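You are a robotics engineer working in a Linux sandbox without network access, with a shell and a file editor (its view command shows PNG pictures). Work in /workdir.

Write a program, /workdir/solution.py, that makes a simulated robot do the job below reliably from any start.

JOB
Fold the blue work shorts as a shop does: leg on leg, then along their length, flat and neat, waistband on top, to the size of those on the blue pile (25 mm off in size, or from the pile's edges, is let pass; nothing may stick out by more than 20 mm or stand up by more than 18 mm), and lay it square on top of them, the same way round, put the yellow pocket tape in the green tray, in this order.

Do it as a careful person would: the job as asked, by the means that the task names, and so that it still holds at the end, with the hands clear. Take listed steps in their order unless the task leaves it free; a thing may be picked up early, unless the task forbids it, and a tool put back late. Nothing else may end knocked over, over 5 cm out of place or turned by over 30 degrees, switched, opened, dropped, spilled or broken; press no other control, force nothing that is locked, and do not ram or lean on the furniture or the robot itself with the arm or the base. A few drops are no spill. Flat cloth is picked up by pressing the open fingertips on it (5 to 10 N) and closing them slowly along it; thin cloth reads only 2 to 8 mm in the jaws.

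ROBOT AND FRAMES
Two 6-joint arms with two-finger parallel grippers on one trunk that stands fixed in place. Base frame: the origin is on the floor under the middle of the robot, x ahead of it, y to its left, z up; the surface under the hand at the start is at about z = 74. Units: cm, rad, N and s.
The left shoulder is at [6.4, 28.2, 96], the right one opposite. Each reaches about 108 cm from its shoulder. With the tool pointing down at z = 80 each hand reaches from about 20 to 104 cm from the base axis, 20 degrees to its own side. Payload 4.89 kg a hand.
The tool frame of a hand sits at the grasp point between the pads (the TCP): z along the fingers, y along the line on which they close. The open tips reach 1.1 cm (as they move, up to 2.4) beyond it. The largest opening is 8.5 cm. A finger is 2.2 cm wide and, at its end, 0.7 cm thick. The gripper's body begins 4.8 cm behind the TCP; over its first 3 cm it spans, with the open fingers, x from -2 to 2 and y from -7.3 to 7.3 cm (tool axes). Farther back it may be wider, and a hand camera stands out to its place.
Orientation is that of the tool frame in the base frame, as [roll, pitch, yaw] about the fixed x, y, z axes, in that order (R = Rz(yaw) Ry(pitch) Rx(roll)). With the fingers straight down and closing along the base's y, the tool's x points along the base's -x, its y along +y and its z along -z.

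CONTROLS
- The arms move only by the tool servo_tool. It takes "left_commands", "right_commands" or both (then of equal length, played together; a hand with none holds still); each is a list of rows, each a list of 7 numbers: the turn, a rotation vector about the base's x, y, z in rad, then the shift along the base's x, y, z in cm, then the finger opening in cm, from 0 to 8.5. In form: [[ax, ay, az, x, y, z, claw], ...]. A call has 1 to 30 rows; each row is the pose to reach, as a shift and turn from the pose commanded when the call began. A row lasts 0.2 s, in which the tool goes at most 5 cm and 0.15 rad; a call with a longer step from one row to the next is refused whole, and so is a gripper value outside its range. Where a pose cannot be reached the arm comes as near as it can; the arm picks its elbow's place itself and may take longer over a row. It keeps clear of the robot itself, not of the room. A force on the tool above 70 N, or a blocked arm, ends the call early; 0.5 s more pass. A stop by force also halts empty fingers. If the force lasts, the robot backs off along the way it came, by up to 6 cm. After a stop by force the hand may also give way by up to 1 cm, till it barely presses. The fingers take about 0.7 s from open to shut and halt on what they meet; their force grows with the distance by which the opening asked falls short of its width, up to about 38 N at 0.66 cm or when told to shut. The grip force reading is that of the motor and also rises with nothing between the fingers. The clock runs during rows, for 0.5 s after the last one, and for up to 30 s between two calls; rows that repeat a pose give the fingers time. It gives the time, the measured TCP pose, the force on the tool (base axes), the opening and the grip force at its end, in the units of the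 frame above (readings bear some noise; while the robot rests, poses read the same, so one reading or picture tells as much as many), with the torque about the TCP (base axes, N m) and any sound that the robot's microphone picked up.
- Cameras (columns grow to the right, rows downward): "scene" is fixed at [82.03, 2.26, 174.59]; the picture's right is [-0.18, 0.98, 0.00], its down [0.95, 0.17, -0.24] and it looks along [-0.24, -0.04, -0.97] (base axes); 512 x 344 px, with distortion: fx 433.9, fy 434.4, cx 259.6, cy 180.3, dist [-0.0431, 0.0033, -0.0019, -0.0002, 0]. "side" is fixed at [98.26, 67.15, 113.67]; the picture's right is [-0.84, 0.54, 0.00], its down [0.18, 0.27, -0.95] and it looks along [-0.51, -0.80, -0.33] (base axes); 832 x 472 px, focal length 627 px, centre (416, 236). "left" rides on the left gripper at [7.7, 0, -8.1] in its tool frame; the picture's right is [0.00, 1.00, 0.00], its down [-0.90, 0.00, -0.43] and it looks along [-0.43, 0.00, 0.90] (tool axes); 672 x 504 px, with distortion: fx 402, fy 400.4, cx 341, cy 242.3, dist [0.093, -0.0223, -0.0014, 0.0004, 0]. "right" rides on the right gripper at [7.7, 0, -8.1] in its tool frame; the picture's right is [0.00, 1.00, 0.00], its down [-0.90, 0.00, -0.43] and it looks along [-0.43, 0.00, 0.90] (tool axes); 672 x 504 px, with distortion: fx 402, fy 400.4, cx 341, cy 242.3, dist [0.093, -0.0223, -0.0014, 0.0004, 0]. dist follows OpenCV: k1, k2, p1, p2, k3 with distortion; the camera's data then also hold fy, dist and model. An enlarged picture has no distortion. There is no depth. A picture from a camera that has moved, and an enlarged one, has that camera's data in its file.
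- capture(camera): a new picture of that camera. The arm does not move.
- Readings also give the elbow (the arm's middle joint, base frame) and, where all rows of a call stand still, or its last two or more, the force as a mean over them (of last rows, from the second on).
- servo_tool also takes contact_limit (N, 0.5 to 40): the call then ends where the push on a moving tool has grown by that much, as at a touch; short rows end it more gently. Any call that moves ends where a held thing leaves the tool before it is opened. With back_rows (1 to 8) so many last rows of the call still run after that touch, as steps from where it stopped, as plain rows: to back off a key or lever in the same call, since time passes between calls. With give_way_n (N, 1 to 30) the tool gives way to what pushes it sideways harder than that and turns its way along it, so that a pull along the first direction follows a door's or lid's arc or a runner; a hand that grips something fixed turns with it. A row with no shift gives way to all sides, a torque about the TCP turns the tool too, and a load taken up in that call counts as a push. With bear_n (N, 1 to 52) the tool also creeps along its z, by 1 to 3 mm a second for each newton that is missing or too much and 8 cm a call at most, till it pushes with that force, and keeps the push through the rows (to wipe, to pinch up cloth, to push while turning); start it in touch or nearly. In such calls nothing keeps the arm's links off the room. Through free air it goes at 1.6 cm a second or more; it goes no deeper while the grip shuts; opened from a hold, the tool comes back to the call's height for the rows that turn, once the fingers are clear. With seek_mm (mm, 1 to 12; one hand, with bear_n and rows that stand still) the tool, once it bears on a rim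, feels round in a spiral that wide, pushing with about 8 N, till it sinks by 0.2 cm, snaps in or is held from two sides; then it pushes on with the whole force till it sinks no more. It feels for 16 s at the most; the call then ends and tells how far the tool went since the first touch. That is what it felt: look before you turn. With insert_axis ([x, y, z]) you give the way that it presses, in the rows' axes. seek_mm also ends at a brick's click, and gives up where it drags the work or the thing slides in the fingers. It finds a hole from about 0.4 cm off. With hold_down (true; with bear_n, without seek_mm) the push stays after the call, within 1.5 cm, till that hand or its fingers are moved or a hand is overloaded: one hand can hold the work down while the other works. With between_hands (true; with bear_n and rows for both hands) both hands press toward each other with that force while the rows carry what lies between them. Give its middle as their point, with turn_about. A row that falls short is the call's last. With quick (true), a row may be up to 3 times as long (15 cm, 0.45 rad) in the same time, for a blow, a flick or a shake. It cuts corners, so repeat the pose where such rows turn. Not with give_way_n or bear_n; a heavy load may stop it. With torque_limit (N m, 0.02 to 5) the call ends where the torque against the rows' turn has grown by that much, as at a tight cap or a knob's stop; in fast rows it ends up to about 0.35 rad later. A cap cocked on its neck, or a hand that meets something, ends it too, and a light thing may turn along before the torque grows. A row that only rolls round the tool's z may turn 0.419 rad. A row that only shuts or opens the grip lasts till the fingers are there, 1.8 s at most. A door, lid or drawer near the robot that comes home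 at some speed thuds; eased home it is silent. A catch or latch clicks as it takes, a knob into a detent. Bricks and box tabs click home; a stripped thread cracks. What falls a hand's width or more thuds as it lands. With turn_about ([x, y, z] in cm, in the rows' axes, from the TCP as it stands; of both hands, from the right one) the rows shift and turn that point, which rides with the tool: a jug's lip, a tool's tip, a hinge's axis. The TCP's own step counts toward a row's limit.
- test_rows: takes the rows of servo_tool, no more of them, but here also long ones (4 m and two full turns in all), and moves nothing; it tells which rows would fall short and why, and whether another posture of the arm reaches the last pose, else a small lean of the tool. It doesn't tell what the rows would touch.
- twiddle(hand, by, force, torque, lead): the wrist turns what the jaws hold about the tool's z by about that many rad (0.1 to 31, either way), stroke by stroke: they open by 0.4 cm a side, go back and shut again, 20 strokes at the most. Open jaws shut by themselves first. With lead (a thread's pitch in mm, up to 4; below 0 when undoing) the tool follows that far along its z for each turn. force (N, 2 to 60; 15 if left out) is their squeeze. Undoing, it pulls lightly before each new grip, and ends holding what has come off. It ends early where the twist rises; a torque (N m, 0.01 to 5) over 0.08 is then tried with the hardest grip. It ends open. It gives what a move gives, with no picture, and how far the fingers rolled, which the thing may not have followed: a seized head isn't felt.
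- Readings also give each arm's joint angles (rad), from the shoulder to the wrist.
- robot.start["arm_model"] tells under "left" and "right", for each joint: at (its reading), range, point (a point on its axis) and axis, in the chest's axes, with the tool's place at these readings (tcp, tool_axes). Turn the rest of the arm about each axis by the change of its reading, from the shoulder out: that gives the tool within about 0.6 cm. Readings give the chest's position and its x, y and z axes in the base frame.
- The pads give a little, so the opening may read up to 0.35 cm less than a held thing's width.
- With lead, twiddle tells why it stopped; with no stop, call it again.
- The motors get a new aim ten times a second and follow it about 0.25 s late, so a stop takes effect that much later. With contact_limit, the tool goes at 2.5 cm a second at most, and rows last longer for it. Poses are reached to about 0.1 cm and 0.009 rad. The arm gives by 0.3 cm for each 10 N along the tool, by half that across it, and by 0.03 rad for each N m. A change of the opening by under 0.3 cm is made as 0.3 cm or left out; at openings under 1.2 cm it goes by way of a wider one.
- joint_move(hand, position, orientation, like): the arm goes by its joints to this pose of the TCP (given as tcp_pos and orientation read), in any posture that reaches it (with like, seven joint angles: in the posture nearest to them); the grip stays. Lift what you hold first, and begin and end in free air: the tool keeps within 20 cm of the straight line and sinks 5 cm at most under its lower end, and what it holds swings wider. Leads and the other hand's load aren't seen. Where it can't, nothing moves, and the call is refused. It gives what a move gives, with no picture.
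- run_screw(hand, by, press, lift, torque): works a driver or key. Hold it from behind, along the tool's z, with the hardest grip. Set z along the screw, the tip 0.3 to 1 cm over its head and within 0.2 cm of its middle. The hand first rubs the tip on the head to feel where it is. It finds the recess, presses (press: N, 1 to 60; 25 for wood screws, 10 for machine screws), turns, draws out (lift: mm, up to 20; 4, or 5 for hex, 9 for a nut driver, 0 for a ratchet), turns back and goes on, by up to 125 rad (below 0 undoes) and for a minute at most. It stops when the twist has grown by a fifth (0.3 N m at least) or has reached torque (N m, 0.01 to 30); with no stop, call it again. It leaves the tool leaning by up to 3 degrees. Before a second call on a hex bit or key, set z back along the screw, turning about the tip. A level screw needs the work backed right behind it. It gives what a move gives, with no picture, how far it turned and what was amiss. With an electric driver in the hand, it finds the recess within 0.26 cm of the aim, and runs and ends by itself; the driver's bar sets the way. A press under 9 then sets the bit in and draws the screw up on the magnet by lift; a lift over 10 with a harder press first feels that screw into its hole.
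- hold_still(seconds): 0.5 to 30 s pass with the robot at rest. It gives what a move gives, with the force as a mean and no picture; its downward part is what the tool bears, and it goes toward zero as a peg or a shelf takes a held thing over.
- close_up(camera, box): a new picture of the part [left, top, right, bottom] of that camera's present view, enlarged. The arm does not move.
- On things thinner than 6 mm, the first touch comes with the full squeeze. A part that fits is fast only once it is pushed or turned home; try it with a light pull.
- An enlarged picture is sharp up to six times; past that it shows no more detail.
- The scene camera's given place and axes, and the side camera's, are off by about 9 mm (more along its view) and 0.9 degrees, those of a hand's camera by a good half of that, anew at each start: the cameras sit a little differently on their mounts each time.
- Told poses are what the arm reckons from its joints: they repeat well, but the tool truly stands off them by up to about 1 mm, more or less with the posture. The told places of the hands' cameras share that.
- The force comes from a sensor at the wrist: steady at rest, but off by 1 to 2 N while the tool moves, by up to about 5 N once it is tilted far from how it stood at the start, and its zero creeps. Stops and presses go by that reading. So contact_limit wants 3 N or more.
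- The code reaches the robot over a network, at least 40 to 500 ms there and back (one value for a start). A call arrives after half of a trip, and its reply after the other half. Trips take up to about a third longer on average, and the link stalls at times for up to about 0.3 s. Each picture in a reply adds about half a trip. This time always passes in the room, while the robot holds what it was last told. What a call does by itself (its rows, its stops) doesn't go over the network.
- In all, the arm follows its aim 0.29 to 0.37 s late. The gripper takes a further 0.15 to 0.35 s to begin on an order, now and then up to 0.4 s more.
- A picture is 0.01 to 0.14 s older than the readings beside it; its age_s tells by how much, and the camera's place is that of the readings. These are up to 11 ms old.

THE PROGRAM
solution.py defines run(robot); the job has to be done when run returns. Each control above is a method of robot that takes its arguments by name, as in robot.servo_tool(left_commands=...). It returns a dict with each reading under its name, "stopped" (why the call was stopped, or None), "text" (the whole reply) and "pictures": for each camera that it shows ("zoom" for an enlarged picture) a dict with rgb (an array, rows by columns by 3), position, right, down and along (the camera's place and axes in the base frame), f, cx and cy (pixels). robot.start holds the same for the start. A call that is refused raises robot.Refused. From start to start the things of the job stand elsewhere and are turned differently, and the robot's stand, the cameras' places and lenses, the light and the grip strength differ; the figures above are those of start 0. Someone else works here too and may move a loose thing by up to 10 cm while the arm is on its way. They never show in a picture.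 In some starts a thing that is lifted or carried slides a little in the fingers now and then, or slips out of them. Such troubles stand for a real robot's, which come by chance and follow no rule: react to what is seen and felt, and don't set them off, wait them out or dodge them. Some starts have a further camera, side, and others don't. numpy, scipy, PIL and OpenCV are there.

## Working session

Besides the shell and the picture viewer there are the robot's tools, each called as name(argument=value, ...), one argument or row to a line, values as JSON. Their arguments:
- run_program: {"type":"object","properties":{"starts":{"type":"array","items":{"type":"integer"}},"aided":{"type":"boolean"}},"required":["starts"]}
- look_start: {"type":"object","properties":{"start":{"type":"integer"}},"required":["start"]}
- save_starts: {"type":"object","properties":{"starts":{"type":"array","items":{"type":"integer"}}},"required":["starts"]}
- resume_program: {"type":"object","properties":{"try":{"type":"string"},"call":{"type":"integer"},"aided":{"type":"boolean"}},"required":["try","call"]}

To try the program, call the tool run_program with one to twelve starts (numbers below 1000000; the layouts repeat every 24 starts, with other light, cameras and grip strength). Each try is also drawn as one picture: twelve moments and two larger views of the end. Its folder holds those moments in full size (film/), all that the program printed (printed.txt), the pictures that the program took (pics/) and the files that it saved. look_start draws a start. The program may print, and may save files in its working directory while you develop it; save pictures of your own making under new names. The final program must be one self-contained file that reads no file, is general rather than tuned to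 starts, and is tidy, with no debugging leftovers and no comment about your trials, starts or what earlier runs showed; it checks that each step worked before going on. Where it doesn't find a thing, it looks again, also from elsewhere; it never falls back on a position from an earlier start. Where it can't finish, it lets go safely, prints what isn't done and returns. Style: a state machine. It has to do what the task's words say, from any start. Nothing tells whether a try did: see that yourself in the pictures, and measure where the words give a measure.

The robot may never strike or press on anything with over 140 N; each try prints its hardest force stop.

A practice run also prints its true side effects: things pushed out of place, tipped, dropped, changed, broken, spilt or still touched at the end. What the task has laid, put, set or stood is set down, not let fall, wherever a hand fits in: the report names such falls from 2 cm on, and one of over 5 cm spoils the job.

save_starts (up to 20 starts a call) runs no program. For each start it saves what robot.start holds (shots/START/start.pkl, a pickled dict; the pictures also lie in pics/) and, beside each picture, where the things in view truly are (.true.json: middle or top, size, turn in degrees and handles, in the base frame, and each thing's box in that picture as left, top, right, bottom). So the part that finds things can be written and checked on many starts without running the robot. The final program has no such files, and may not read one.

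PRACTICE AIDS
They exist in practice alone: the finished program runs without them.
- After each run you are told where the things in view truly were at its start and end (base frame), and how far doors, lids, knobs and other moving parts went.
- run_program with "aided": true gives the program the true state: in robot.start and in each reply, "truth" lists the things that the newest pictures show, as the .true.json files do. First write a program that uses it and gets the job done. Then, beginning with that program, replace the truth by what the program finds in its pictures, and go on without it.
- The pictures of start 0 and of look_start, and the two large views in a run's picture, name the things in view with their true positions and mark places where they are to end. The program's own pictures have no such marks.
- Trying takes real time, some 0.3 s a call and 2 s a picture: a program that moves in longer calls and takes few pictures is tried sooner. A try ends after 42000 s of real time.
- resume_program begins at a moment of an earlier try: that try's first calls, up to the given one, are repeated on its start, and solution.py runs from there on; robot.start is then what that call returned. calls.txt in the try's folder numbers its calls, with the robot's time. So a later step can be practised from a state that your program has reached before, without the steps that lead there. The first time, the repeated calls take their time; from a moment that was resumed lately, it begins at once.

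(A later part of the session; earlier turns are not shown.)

run_program(
  starts=[240,241,242,243,244,245,246,247,248,249,250,251],
  aided=true,
)

```text
start 240: the program ran to its end; ended at 28 s after 17 calls; force stops 0; side effects: none; picture: runs/023_start240/film.png
truly, at the start (base frame, cm): blue work shorts middle [87.1, 3.3, 76.6], its own corners (two of the hem, then the upper outer ends) [[87.8, 11.3, 74.1], [93.0, -5.5, 74.1], [86.3, 4.2, 76.1], [89.0, 5.9, 76.8]], the middle of its top edge [89.2, 11.2, 76.4], 21% lying open; yellow pocket tape middle [68.9, 24.9, 75.4], turned 175.0 degrees; green tray top [60.5, -36.0, 74.4], turned -90.0 degrees; green tray middle [60.5, -36.0, 75.2], turned -90.0 degrees; folded blue work shorts middle [84.9, -32.7, 76.4], turned -85.0 degrees; folded blue work shorts middle [84.2, -32.6, 74.8], turned -88.0 degrees
truly, at the end (base frame, cm): blue work shorts middle [87.1, 3.3, 76.6], its own corners (two of the hem, then the upper outer ends) [[87.8, 11.3, 74.1], [93.0, -5.5, 74.1], [86.3, 4.2, 76.1], [89.0, 5.9, 76.8]], the middle of its top edge [89.2, 11.2, 76.4], 21% lying open; yellow pocket tape middle [68.9, 24.9, 75.4], turned 175.0 degrees; green tray top [60.5, -36.0, 74.4], turned -90.0 degrees; folded blue work shorts middle [84.9, -32.7, 76.4], turned -85.0 degrees; folded blue work shorts middle [84.2, -32.6, 74.8], turned -88.0 degrees
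L 0 LIFT_HEAP pile [14.5, 15.6] -0 | [13.5, 15.5] -0 None tape 0.1 tray 0.1 table [83.0, -5.6] [30.8, 54.5] 0.0 heap 520 [-0.6, -0.8] cal 2
SURVEY CALIBRATE t 27

start 241: the program ran to its end; ended at 29 s after 20 calls; force stops 0; side effects: none; picture: runs/023_start241/film.png
truly, at the start (base frame, cm): blue work shorts middle [76.9, -0.3, 76.6], its own corners (two of the hem, then the upper outer ends) [[79.4, 7.3, 74.1], [80.6, -10.3, 74.1], [76.3, 0.7, 76.1], [79.3, 1.8, 76.8]], the middle of its top edge [80.8, 6.9, 76.4], 21% lying open; yellow pocket tape middle [72.4, 29.3, 75.4], turned -16.0 degrees; green tray top [60.5, -41.0, 74.4], turned -90.0 degrees; green tray middle [60.5, -41.0, 75.2], turned -90.0 degrees; folded blue work shorts middle [87.7, -41.3, 76.4], turned -101.0 degrees; folded blue work shorts middle [87.4, -40.4, 74.8], turned -104.0 degrees
truly, at the end (base frame, cm): blue work shorts middle [76.9, -0.3, 76.6], its own corners (two of the hem, then the upper outer ends) [[79.4, 7.3, 74.1], [80.6, -10.3, 74.1], [76.3, 0.7, 76.1], [79.3, 1.8, 76.8]], the middle of its top edge [80.8, 6.9, 76.4], 21% lying open; yellow pocket tape middle [72.4, 29.3, 75.4], turned -16.0 degrees; green tray top [60.5, -41.0, 74.4], turned -90.0 degrees; folded blue work shorts middle [87.7, -41.3, 76.4], turned -101.0 degrees; folded blue work shorts middle [87.4, -40.4, 74.8], turned -104.0 degrees
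L 1 LIFT_HEAP pile [13.5, 15.4] 1 | [13.4, 15.4] -1 None tape 0.1 tray 0.4 table [83.1, -11.1] [31.0, 55.0] 0.0 heap 535 [-0.7, -0.2] cal 2
SURVEY CALIBRATE t 29

start 242: the program ran to its end; ended at 19 s after 17 calls; force stops 0; side effects: none; picture: runs/023_start242/film.png
truly, at the start (base frame, cm): blue work shorts middle [91.5, 17.5, 76.6], its own corners (two of the hem, then the upper outer ends) [[93.6, 25.3, 74.1], [95.9, 7.8, 74.1], [90.9, 18.5, 76.1], [93.8, 19.7, 76.8]], the middle of its top edge [94.9, 24.9, 76.4], 21% lying open; yellow pocket tape middle [86.3, 52.1, 75.4], turned -92.0 degrees; green tray top [70.5, -26.0, 74.4], turned -90.0 degrees; green tray middle [70.5, -26.0, 75.2], turned -90.0 degrees; folded blue work shorts middle [93.7, -22.2, 76.4], turned -73.0 degrees; folded blue work shorts middle [92.7, -21.4, 74.8], turned -76.0 degrees
truly, at the end (base frame, cm): blue work shorts middle [91.5, 17.5, 76.6], its own corners (two of the hem, then the upper outer ends) [[93.6, 25.3, 74.1], [95.9, 7.8, 74.1], [90.9, 18.5, 76.1], [93.8, 19.7, 76.8]], the middle of its top edge [94.9, 24.9, 76.4], 21% lying open; yellow pocket tape middle [86.3, 52.1, 75.4], turned -92.0 degrees; green tray top [70.5, -26.0, 74.4], turned -90.0 degrees; folded blue work shorts middle [93.7, -22.2, 76.4], turned -73.0 degrees; green tray middle [70.5, -26.0, 75.2], turned -90.0 degrees; folded blue work shorts middle [92.7, -21.4, 74.8], turned -76.0 degrees
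L 2 LIFT_HEAP pile [14.3, 15.7] -0 | [14.0, 15.5] -0 None tape 0.1 tray 0.3 table [92.9, 3.5] [30.8, 55.0] -0.2 heap 534 [-0.6, -0.3] cal 2
SURVEY CALIBRATE t 19

start 243: the program ran to its end; ended at 20 s after 17 calls; force stops 0; side effects: none; picture: runs/023_start243/film.png
truly, at the start (base frame, cm): blue work shorts middle [76.5, -0.6, 76.6], its own corners (two of the hem, then the upper outer ends) [[80.3, 6.5, 74.1], [78.6, -11.0, 74.1], [76.2, 0.5, 76.1], [79.3, 1.1, 76.8]], the middle of its top edge [81.5, 5.9, 76.4], 21% lying open; yellow pocket tape middle [70.3, 31.2, 75.4], turned 158.0 degrees; green tray top [55.5, -36.0, 74.4], turned -90.0 degrees; green tray middle [55.5, -36.0, 75.2], turned -90.0 degrees; folded blue work shorts middle [85.8, -34.5, 76.4], turned -90.0 degrees; folded blue work shorts middle [84.9, -34.6, 74.8], turned -93.0 degrees
truly, at the end (base frame, cm): blue work shorts middle [76.5, -0.6, 76.6], its own corners (two of the hem, then the upper outer ends) [[80.3, 6.5, 74.1], [78.6, -11.0, 74.1], [76.2, 0.5, 76.1], [79.3, 1.1, 76.8]], the middle of its top edge [81.5, 5.9, 76.4], 21% lying open; yellow pocket tape middle [70.3, 31.2, 75.4], turned 158.0 degrees; green tray top [55.5, -36.0, 74.4], turned -90.0 degrees; folded blue work shorts middle [85.8, -34.5, 76.4], turned -90.0 degrees; folded blue work shorts middle [84.9, -34.6, 74.8], turned -93.0 degrees
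L 3 LIFT_HEAP pile [13.9, 15.8] -0 | [13.8, 15.7] -0 None tape 0.2 tray 0.2 table [78.2, -5.9] [31.0, 54.8] -0.2 heap 542 [-0.9, -0.1] cal 2
SURVEY CALIBRATE t 20

start 244: the program ran to its end; ended at 23 s after 17 calls; force stops 0; side effects: none; picture: runs/023_start244/film.png
truly, at the start (base frame, cm): blue work shorts middle [77.9, 15.9, 76.6], its own corners (two of the hem, then the upper outer ends) [[79.2, 23.9, 74.1], [83.2, 6.8, 74.1], [77.2, 16.9, 76.1], [80.0, 18.4, 76.8]], the middle of its top edge [80.6, 23.7, 76.4], 21% lying open; yellow pocket tape middle [68.1, 47.7, 75.4], turned 123.0 degrees; green tray top [60.5, -26.0, 74.4], turned -90.0 degrees; green tray middle [60.5, -26.0, 75.2], turned -90.0 degrees
truly, at the end (base frame, cm): blue work shorts middle [77.9, 15.9, 76.6], its own corners (two of the hem, then the upper outer ends) [[79.2, 23.9, 74.1], [83.2, 6.8, 74.1], [77.2, 16.9, 76.1], [80.0, 18.4, 76.8]], the middle of its top edge [80.6, 23.7, 76.4], 21% lying open; yellow pocket tape middle [68.1, 47.7, 75.4], turned 123.0 degrees; green tray top [60.5, -26.0, 74.4], turned -90.0 degrees; folded blue work shorts middle [90.3, -21.4, 76.4], turned -95.0 degrees; folded blue work shorts middle [89.6, -20.8, 74.8], turned -98.0 degrees
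L 4 LIFT_HEAP pile [13.7, 15.6] 0 | [13.8, 15.4] -0 None tape 0.1 tray 0.4 table [83.0, 3.8] [31.0, 54.8] 0.0 heap 529 [-0.8, -0.4] cal 2
SURVEY CALIBRATE t 22

start 245: the program ran to its end; ended at 18 s after 17 calls; force stops 0; side effects: none; picture: runs/023_start245/film.png
truly, at the start (base frame, cm): blue work shorts middle [88.6, 5.3, 76.6], its own corners (two of the hem, then the upper outer ends) [[91.0, 13.0, 74.1], [92.5, -4.6, 74.1], [88.0, 6.3, 76.1], [91.0, 7.4, 76.8]], the middle of its top edge [92.3, 12.6, 76.4], 21% lying open; yellow pocket tape middle [63.4, 27.9, 75.4], turned 45.0 degrees; green tray top [65.5, -36.0, 74.4], turned -90.0 degrees; green tray middle [65.5, -36.0, 75.2], turned -90.0 degrees
truly, at the end (base frame, cm): blue work shorts middle [88.6, 5.3, 76.6], its own corners (two of the hem, then the upper outer ends) [[91.0, 13.0, 74.1], [92.5, -4.6, 74.1], [88.0, 6.3, 76.1], [91.0, 7.4, 76.8]], the middle of its top edge [92.3, 12.6, 76.4], 21% lying open; yellow pocket tape middle [63.4, 27.9, 75.4], turned 45.0 degrees; green tray top [65.5, -36.0, 74.4], turned -90.0 degrees; folded blue work shorts middle [90.5, -31.8, 76.4], turned -84.0 degrees; folded blue work shorts middle [89.8, -31.6, 74.8], turned -86.0 degrees; green tray middle [65.5, -36.0, 75.2], turned -90.0 degrees
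L 5 LIFT_HEAP pile [13.9, 15.7] 1 | [14.0, 15.5] 0 None tape 0.2 tray 0.1 table [87.8, -6.4] [30.8, 54.8] 0.2 heap 536 [-0.9, -0.4] cal 2
SURVEY CALIBRATE t 18

start 246: the program ran to its end; ended at 18 s after 17 calls; force stops 0; side effects: none; picture: runs/023_start246/film.png
truly, at the start (base frame, cm): blue work shorts middle [46.7, 5.7, 76.6], its own corners (two of the hem, then the upper outer ends) [[48.0, 13.7, 74.1], [52.0, -3.4, 74.1], [46.0, 6.7, 76.1], [48.8, 8.2, 76.8]], the middle of its top edge [49.4, 13.5, 76.4], 21% lying open; yellow pocket tape middle [48.3, 32.2, 75.4], turned -77.0 degrees; green tray top [30.5, -31.0, 74.4], turned -90.0 degrees; folded blue work shorts middle [58.4, -33.8, 76.4], turned -78.0 degrees; folded blue work shorts middle [57.9, -33.3, 74.8], turned -81.0 degrees; green tray middle [30.5, -31.0, 75.2], turned -90.0 degrees
truly, at the end (base frame, cm): blue work shorts middle [46.7, 5.7, 76.6], its own corners (two of the hem, then the upper outer ends) [[48.0, 13.7, 74.1], [52.0, -3.4, 74.1], [46.0, 6.7, 76.1], [48.8, 8.2, 76.8]], the middle of its top edge [49.4, 13.5, 76.4], 21% lying open; yellow pocket tape middle [48.3, 32.2, 75.4], turned -77.0 degrees; green tray top [30.5, -31.0, 74.4], turned -90.0 degrees; folded blue work shorts middle [58.4, -33.8, 76.4], turned -78.0 degrees; folded blue work shorts middle [57.9, -33.3, 74.8], turned -81.0 degrees
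L 6 LIFT_HEAP pile [13.9, 15.9] -1 | [13.6, 15.4] -1 None tape 0.3 tray 0.3 table [53.6, -0.9] [30.8, 54.8] 0.0 heap 509 [-0.9, -0.3] cal 2
SURVEY CALIBRATE t 18

start 247: the program ran to its end; ended at 19 s after 17 calls; force stops 0; side effects: none; picture: runs/023_start247/film.png
truly, at the start (base frame, cm): blue work shorts middle [84.2, 0.5, 76.6], its own corners (two of the hem, then the upper outer ends) [[90.3, 5.8, 74.1], [82.4, -10.0, 74.1], [84.3, 1.7, 76.1], [87.4, 1.0, 76.8]], the middle of its top edge [91.3, 4.7, 76.4], 21% lying open; yellow pocket tape middle [89.7, 21.2, 75.4], turned -101.0 degrees; green tray top [42.1, -15.2, 74.4], turned -135.0 degrees; folded blue work shorts middle [59.6, -32.2, 76.4], turned -124.0 degrees; folded blue work shorts middle [59.6, -31.5, 74.8], turned -126.0 degrees; green tray middle [42.1, -15.2, 75.2], turned -135.0 degrees
truly, at the end (base frame, cm): blue work shorts middle [84.2, 0.5, 76.6], its own corners (two of the hem, then the upper outer ends) [[90.3, 5.8, 74.1], [82.4, -10.0, 74.1], [84.3, 1.7, 76.1], [87.4, 1.0, 76.8]], the middle of its top edge [91.3, 4.7, 76.4], 21% lying open; yellow pocket tape middle [89.7, 21.2, 75.4], turned -101.0 degrees; green tray top [42.1, -15.2, 74.4], turned -135.0 degrees; folded blue work shorts middle [59.6, -32.2, 76.4], turned -124.0 degrees; folded blue work shorts middle [59.6, -31.5, 74.8], turned -126.0 degrees
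L 7 LIFT_HEAP pile [13.3, 15.7] -2 | [12.8, 15.7] -1 None tape 0.2 tray 0.1 table [79.1, -10.2] [31.0, 55.2] -45.0 heap 550 [-0.4, 0.4] cal 2
SURVEY CALIBRATE t 19

start 248: the program ran to its end; ended at 18 s after 17 calls; force stops 0; side effects: none; picture: runs/023_start248/film.png
truly, at the start (base frame, cm): blue work shorts middle [84.7, -3.9, 76.6], its own corners (two of the hem, then the upper outer ends) [[92.3, -1.2, 74.1], [79.2, -12.9, 74.1], [85.2, -2.8, 76.1], [87.9, -4.5, 76.8]], the middle of its top edge [92.8, -2.5, 76.4], 21% lying open; yellow pocket tape middle [91.8, 33.6, 75.4], turned 160.0 degrees; green tray top [42.1, -15.2, 74.4], turned -135.0 degrees; folded blue work shorts middle [60.2, -34.6, 76.4], turned -127.0 degrees; folded blue work shorts middle [59.9, -33.9, 74.8], turned -129.0 degrees; green tray middle [42.1, -15.2, 75.2], turned -135.0 degrees
truly, at the end (base frame, cm): blue work shorts middle [84.7, -3.9, 76.6], its own corners (two of the hem, then the upper outer ends) [[92.3, -1.2, 74.1], [79.2, -12.9, 74.1], [85.2, -2.8, 76.1], [87.9, -4.5, 76.8]], the middle of its top edge [92.8, -2.5, 76.4], 21% lying open; yellow pocket tape middle [91.8, 33.6, 75.4], turned 160.0 degrees; green tray top [42.1, -15.2, 74.4], turned -135.0 degrees; folded blue work shorts middle [60.2, -34.6, 76.4], turned -127.0 degrees; folded blue work shorts middle [59.9, -33.9, 74.8], turned -129.0 degrees
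L 8 LIFT_HEAP pile [13.3, 15.7] -2 | [13.2, 15.3] 1 None tape 0.0 tray 0.1 table [79.4, -10.9] [31.5, 55.2] -45.0 heap 546 [-0.5, 0.5] cal 2
SURVEY CALIBRATE t 18

start 249: the program ran to its end; ended at 20 s after 17 calls; force stops 0; side effects: none; picture: runs/023_start249/film.png
truly, at the start (base frame, cm): blue work shorts middle [77.6, -0.5, 76.6], its own corners (two of the hem, then the upper outer ends) [[79.9, 7.2, 74.1], [81.6, -10.4, 74.1], [77.0, 0.5, 76.1], [80.0, 1.6, 76.8]], the middle of its top edge [81.3, 6.8, 76.4], 21% lying open; yellow pocket tape middle [63.4, 34.0, 75.4], turned -91.0 degrees; green tray top [65.5, -36.0, 74.4], turned -90.0 degrees; green tray middle [65.5, -36.0, 75.2], turned -90.0 degrees; folded blue work shorts middle [87.7, -30.8, 76.4], turned -79.0 degrees; folded blue work shorts middle [87.1, -30.3, 74.8], turned -82.0 degrees
truly, at the end (base frame, cm): blue work shorts middle [77.6, -0.5, 76.6], its own corners (two of the hem, then the upper outer ends) [[79.9, 7.2, 74.1], [81.6, -10.4, 74.1], [77.0, 0.5, 76.1], [80.0, 1.6, 76.8]], the middle of its top edge [81.3, 6.8, 76.4], 21% lying open; yellow pocket tape middle [63.4, 34.0, 75.4], turned -91.0 degrees; green tray top [65.5, -36.0, 74.4], turned -90.0 degrees; folded blue work shorts middle [87.7, -30.8, 76.4], turned -79.0 degrees; folded blue work shorts middle [87.1, -30.3, 74.8], turned -82.0 degrees
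L 9 LIFT_HEAP pile [13.8, 15.9] 0 | [13.8, 15.7] -0 None tape 0.1 tray 0.1 table [87.9, -5.6] [30.8, 54.5] 0.0 heap 548 [-0.7, -0.5] cal 2
SURVEY CALIBRATE t 20

start 250: the program ran to its end; ended at 31 s after 20 calls; force stops 0; side effects: none; picture: runs/023_start250/film.png
truly, at the start (base frame, cm): blue work shorts middle [81.2, -0.4, 76.6], its own corners (two of the hem, then the upper outer ends) [[83.9, 7.2, 74.1], [84.9, -10.4, 74.1], [80.7, 0.6, 76.1], [83.7, 1.6, 76.8]], the middle of its top edge [85.2, 6.7, 76.4], 21% lying open; yellow pocket tape middle [58.5, 14.7, 75.4], turned 87.0 degrees; green tray top [60.5, -41.0, 74.4], turned -90.0 degrees; green tray middle [60.5, -41.0, 75.2], turned -90.0 degrees; folded blue work shorts middle [84.1, -39.5, 76.4], turned -98.0 degrees; folded blue work shorts middle [83.5, -38.8, 74.8], turned -100.0 degrees
truly, at the end (base frame, cm): blue work shorts middle [81.2, -0.4, 76.6], its own corners (two of the hem, then the upper outer ends) [[83.9, 7.2, 74.1], [84.9, -10.4, 74.1], [80.7, 0.6, 76.1], [83.7, 1.6, 76.8]], the middle of its top edge [85.2, 6.7, 76.4], 21% lying open; yellow pocket tape middle [58.5, 14.7, 75.4], turned 87.0 degrees; green tray top [60.5, -41.0, 74.4], turned -90.0 degrees; folded blue work shorts middle [84.1, -39.5, 76.4], turned -98.0 degrees; folded blue work shorts middle [83.5, -38.8, 74.8], turned -100.0 degrees
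L 10 LIFT_HEAP pile [13.7, 15.0] 2 | [13.4, 15.2] 1 None tape 0.1 tray 0.2 table [83.2, -11.4] [30.8, 55.0] 0.0 heap 530 [-0.7, -0.5] cal 2
SURVEY CALIBRATE t 31

start 251: the program ran to its end; ended at 27 s after 17 calls; force stops 0; side effects: none; picture: runs/023_start251/film.png
truly, at the start (base frame, cm): blue work shorts middle [58.1, 1.4, 76.6], its own corners (two of the hem, then the upper outer ends) [[62.0, 8.4, 74.1], [59.9, -9.1, 74.1], [57.8, 2.5, 76.1], [60.9, 3.0, 76.8]], the middle of its top edge [63.2, 7.8, 76.4], 21% lying open; yellow pocket tape middle [53.1, 22.7, 75.4], turned -170.0 degrees; green tray top [40.5, -41.0, 74.4], turned -90.0 degrees; folded blue work shorts middle [65.3, -42.7, 76.4], turned -85.0 degrees; folded blue work shorts middle [64.6, -42.6, 74.8], turned -87.0 degrees; green tray middle [40.5, -41.0, 75.2], turned -90.0 degrees
truly, at the end (base frame, cm): blue work shorts middle [58.1, 1.4, 76.6], its own corners (two of the hem, then the upper outer ends) [[62.0, 8.4, 74.1], [59.9, -9.1, 74.1], [57.8, 2.5, 76.1], [60.9, 3.0, 76.8]], the middle of its top edge [63.2, 7.8, 76.4], 21% lying open; yellow pocket tape middle [53.1, 22.7, 75.4], turned -170.0 degrees; green tray top [40.5, -41.0, 74.4], turned -90.0 degrees; folded blue work shorts middle [65.3, -42.7, 76.4], turned -85.0 degrees; folded blue work shorts middle [64.6, -42.6, 74.8], turned -87.0 degrees
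L 11 LIFT_HEAP pile [13.6, 15.8] -0 | [13.4, 15.5] 1 None tape 0.1 tray 0.3 table [63.2, -11.4] [31.0, 55.0] 0.0 heap 530 [-1.0, -0.2] cal 2
SURVEY CALIBRATE t 26
```

```bash
cd /workdir; ls; ls dev | head -100; wc -l dev/core.py dev/job.py; cat dev/all.sh; cat dev/mk.sh
```

```text
dev
pics
runs
shots
solution.py
start0
all.sh
c1.py
c2.py
chain.py
chain10.py
chain11.py
chain2.py
chain3.py
chain4.py
chain5.py
chain6.py
chain7.py
chain8.py
chain9.py
core.py
core_e11.py
core_e12.py
core_e13.py
core_e13a.py
core_e14.py
core_e15.py
core_e16.py
core_e17.py
core_e18.py
core_e19.py
core_e4.py
core_e5.py
dbg.py
e1.py
e10.py
e11.py
e12.py
e13.py
e14.py
e15.py
e16.py
e17.py
e18.py
e19.py
e2.py
e3.py
e4.py
e5.py
e6.py
f1.py
fz1.py
fz2.py
geo.py
ideal.py
job.py
job_e11.py
job_e12.py
job_e13.py
job_e13a.py
job_e14.py
job_e15.py
job_e16.py
job_e17.py
job_e18.py
job_e19.py
kin.py
lib0.py
m1.png
m15.png
m2.png
m3.png
m9.png
maps.py
mk.sh
mk36.py
mock.py
mont.py
off.py
p20.py
r1.py
r11.py
r12.py
r13.py
r14.py
r15.py
r16.py
r17.py
r18.py
r19.py
r2.py
r3.py
r4.py
r5.py
r6.py
s1.py
s10.py
s11.py
s12.py
s13.py
s14.py
s15.py
s16.py
s17.py
s18.py
s19.py
  729 dev/core.py
  940 dev/job.py
 1669 total
cd /workdir/dev; sh mk.sh ${3:-e14.py}
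(python3 ideal.py $1 > /tmp/m1.txt 2>&1 &  python3 ideal.py $2 > /tmp/m2.txt 2>&1; wait); cat /tmp/m1.txt /tmp/m2.txt | grep -v '^STACK [0-9]\|^SMOOTH [0-9]\|^skew\|^FLING [0-9]\|^doubled' | uniq -c | sed 's/^ *1 //; s/SURVEY CALIBRATE[ PARK_TAPE]* INSPECT LIFT_HEAP TAKE_TAIL SPREAD INSPECT/../; s/LEG_ON_LEG LAY_DOUBLED CHECK_LEGS FOLD FLING STACK SMOOTH CHECK_STACK STOW_TAPE CHECK_TAPE/OK/' | cut -c1-520
cd /workdir/dev; cat core.py job.py dbg.py $1 > ../solution.py
```

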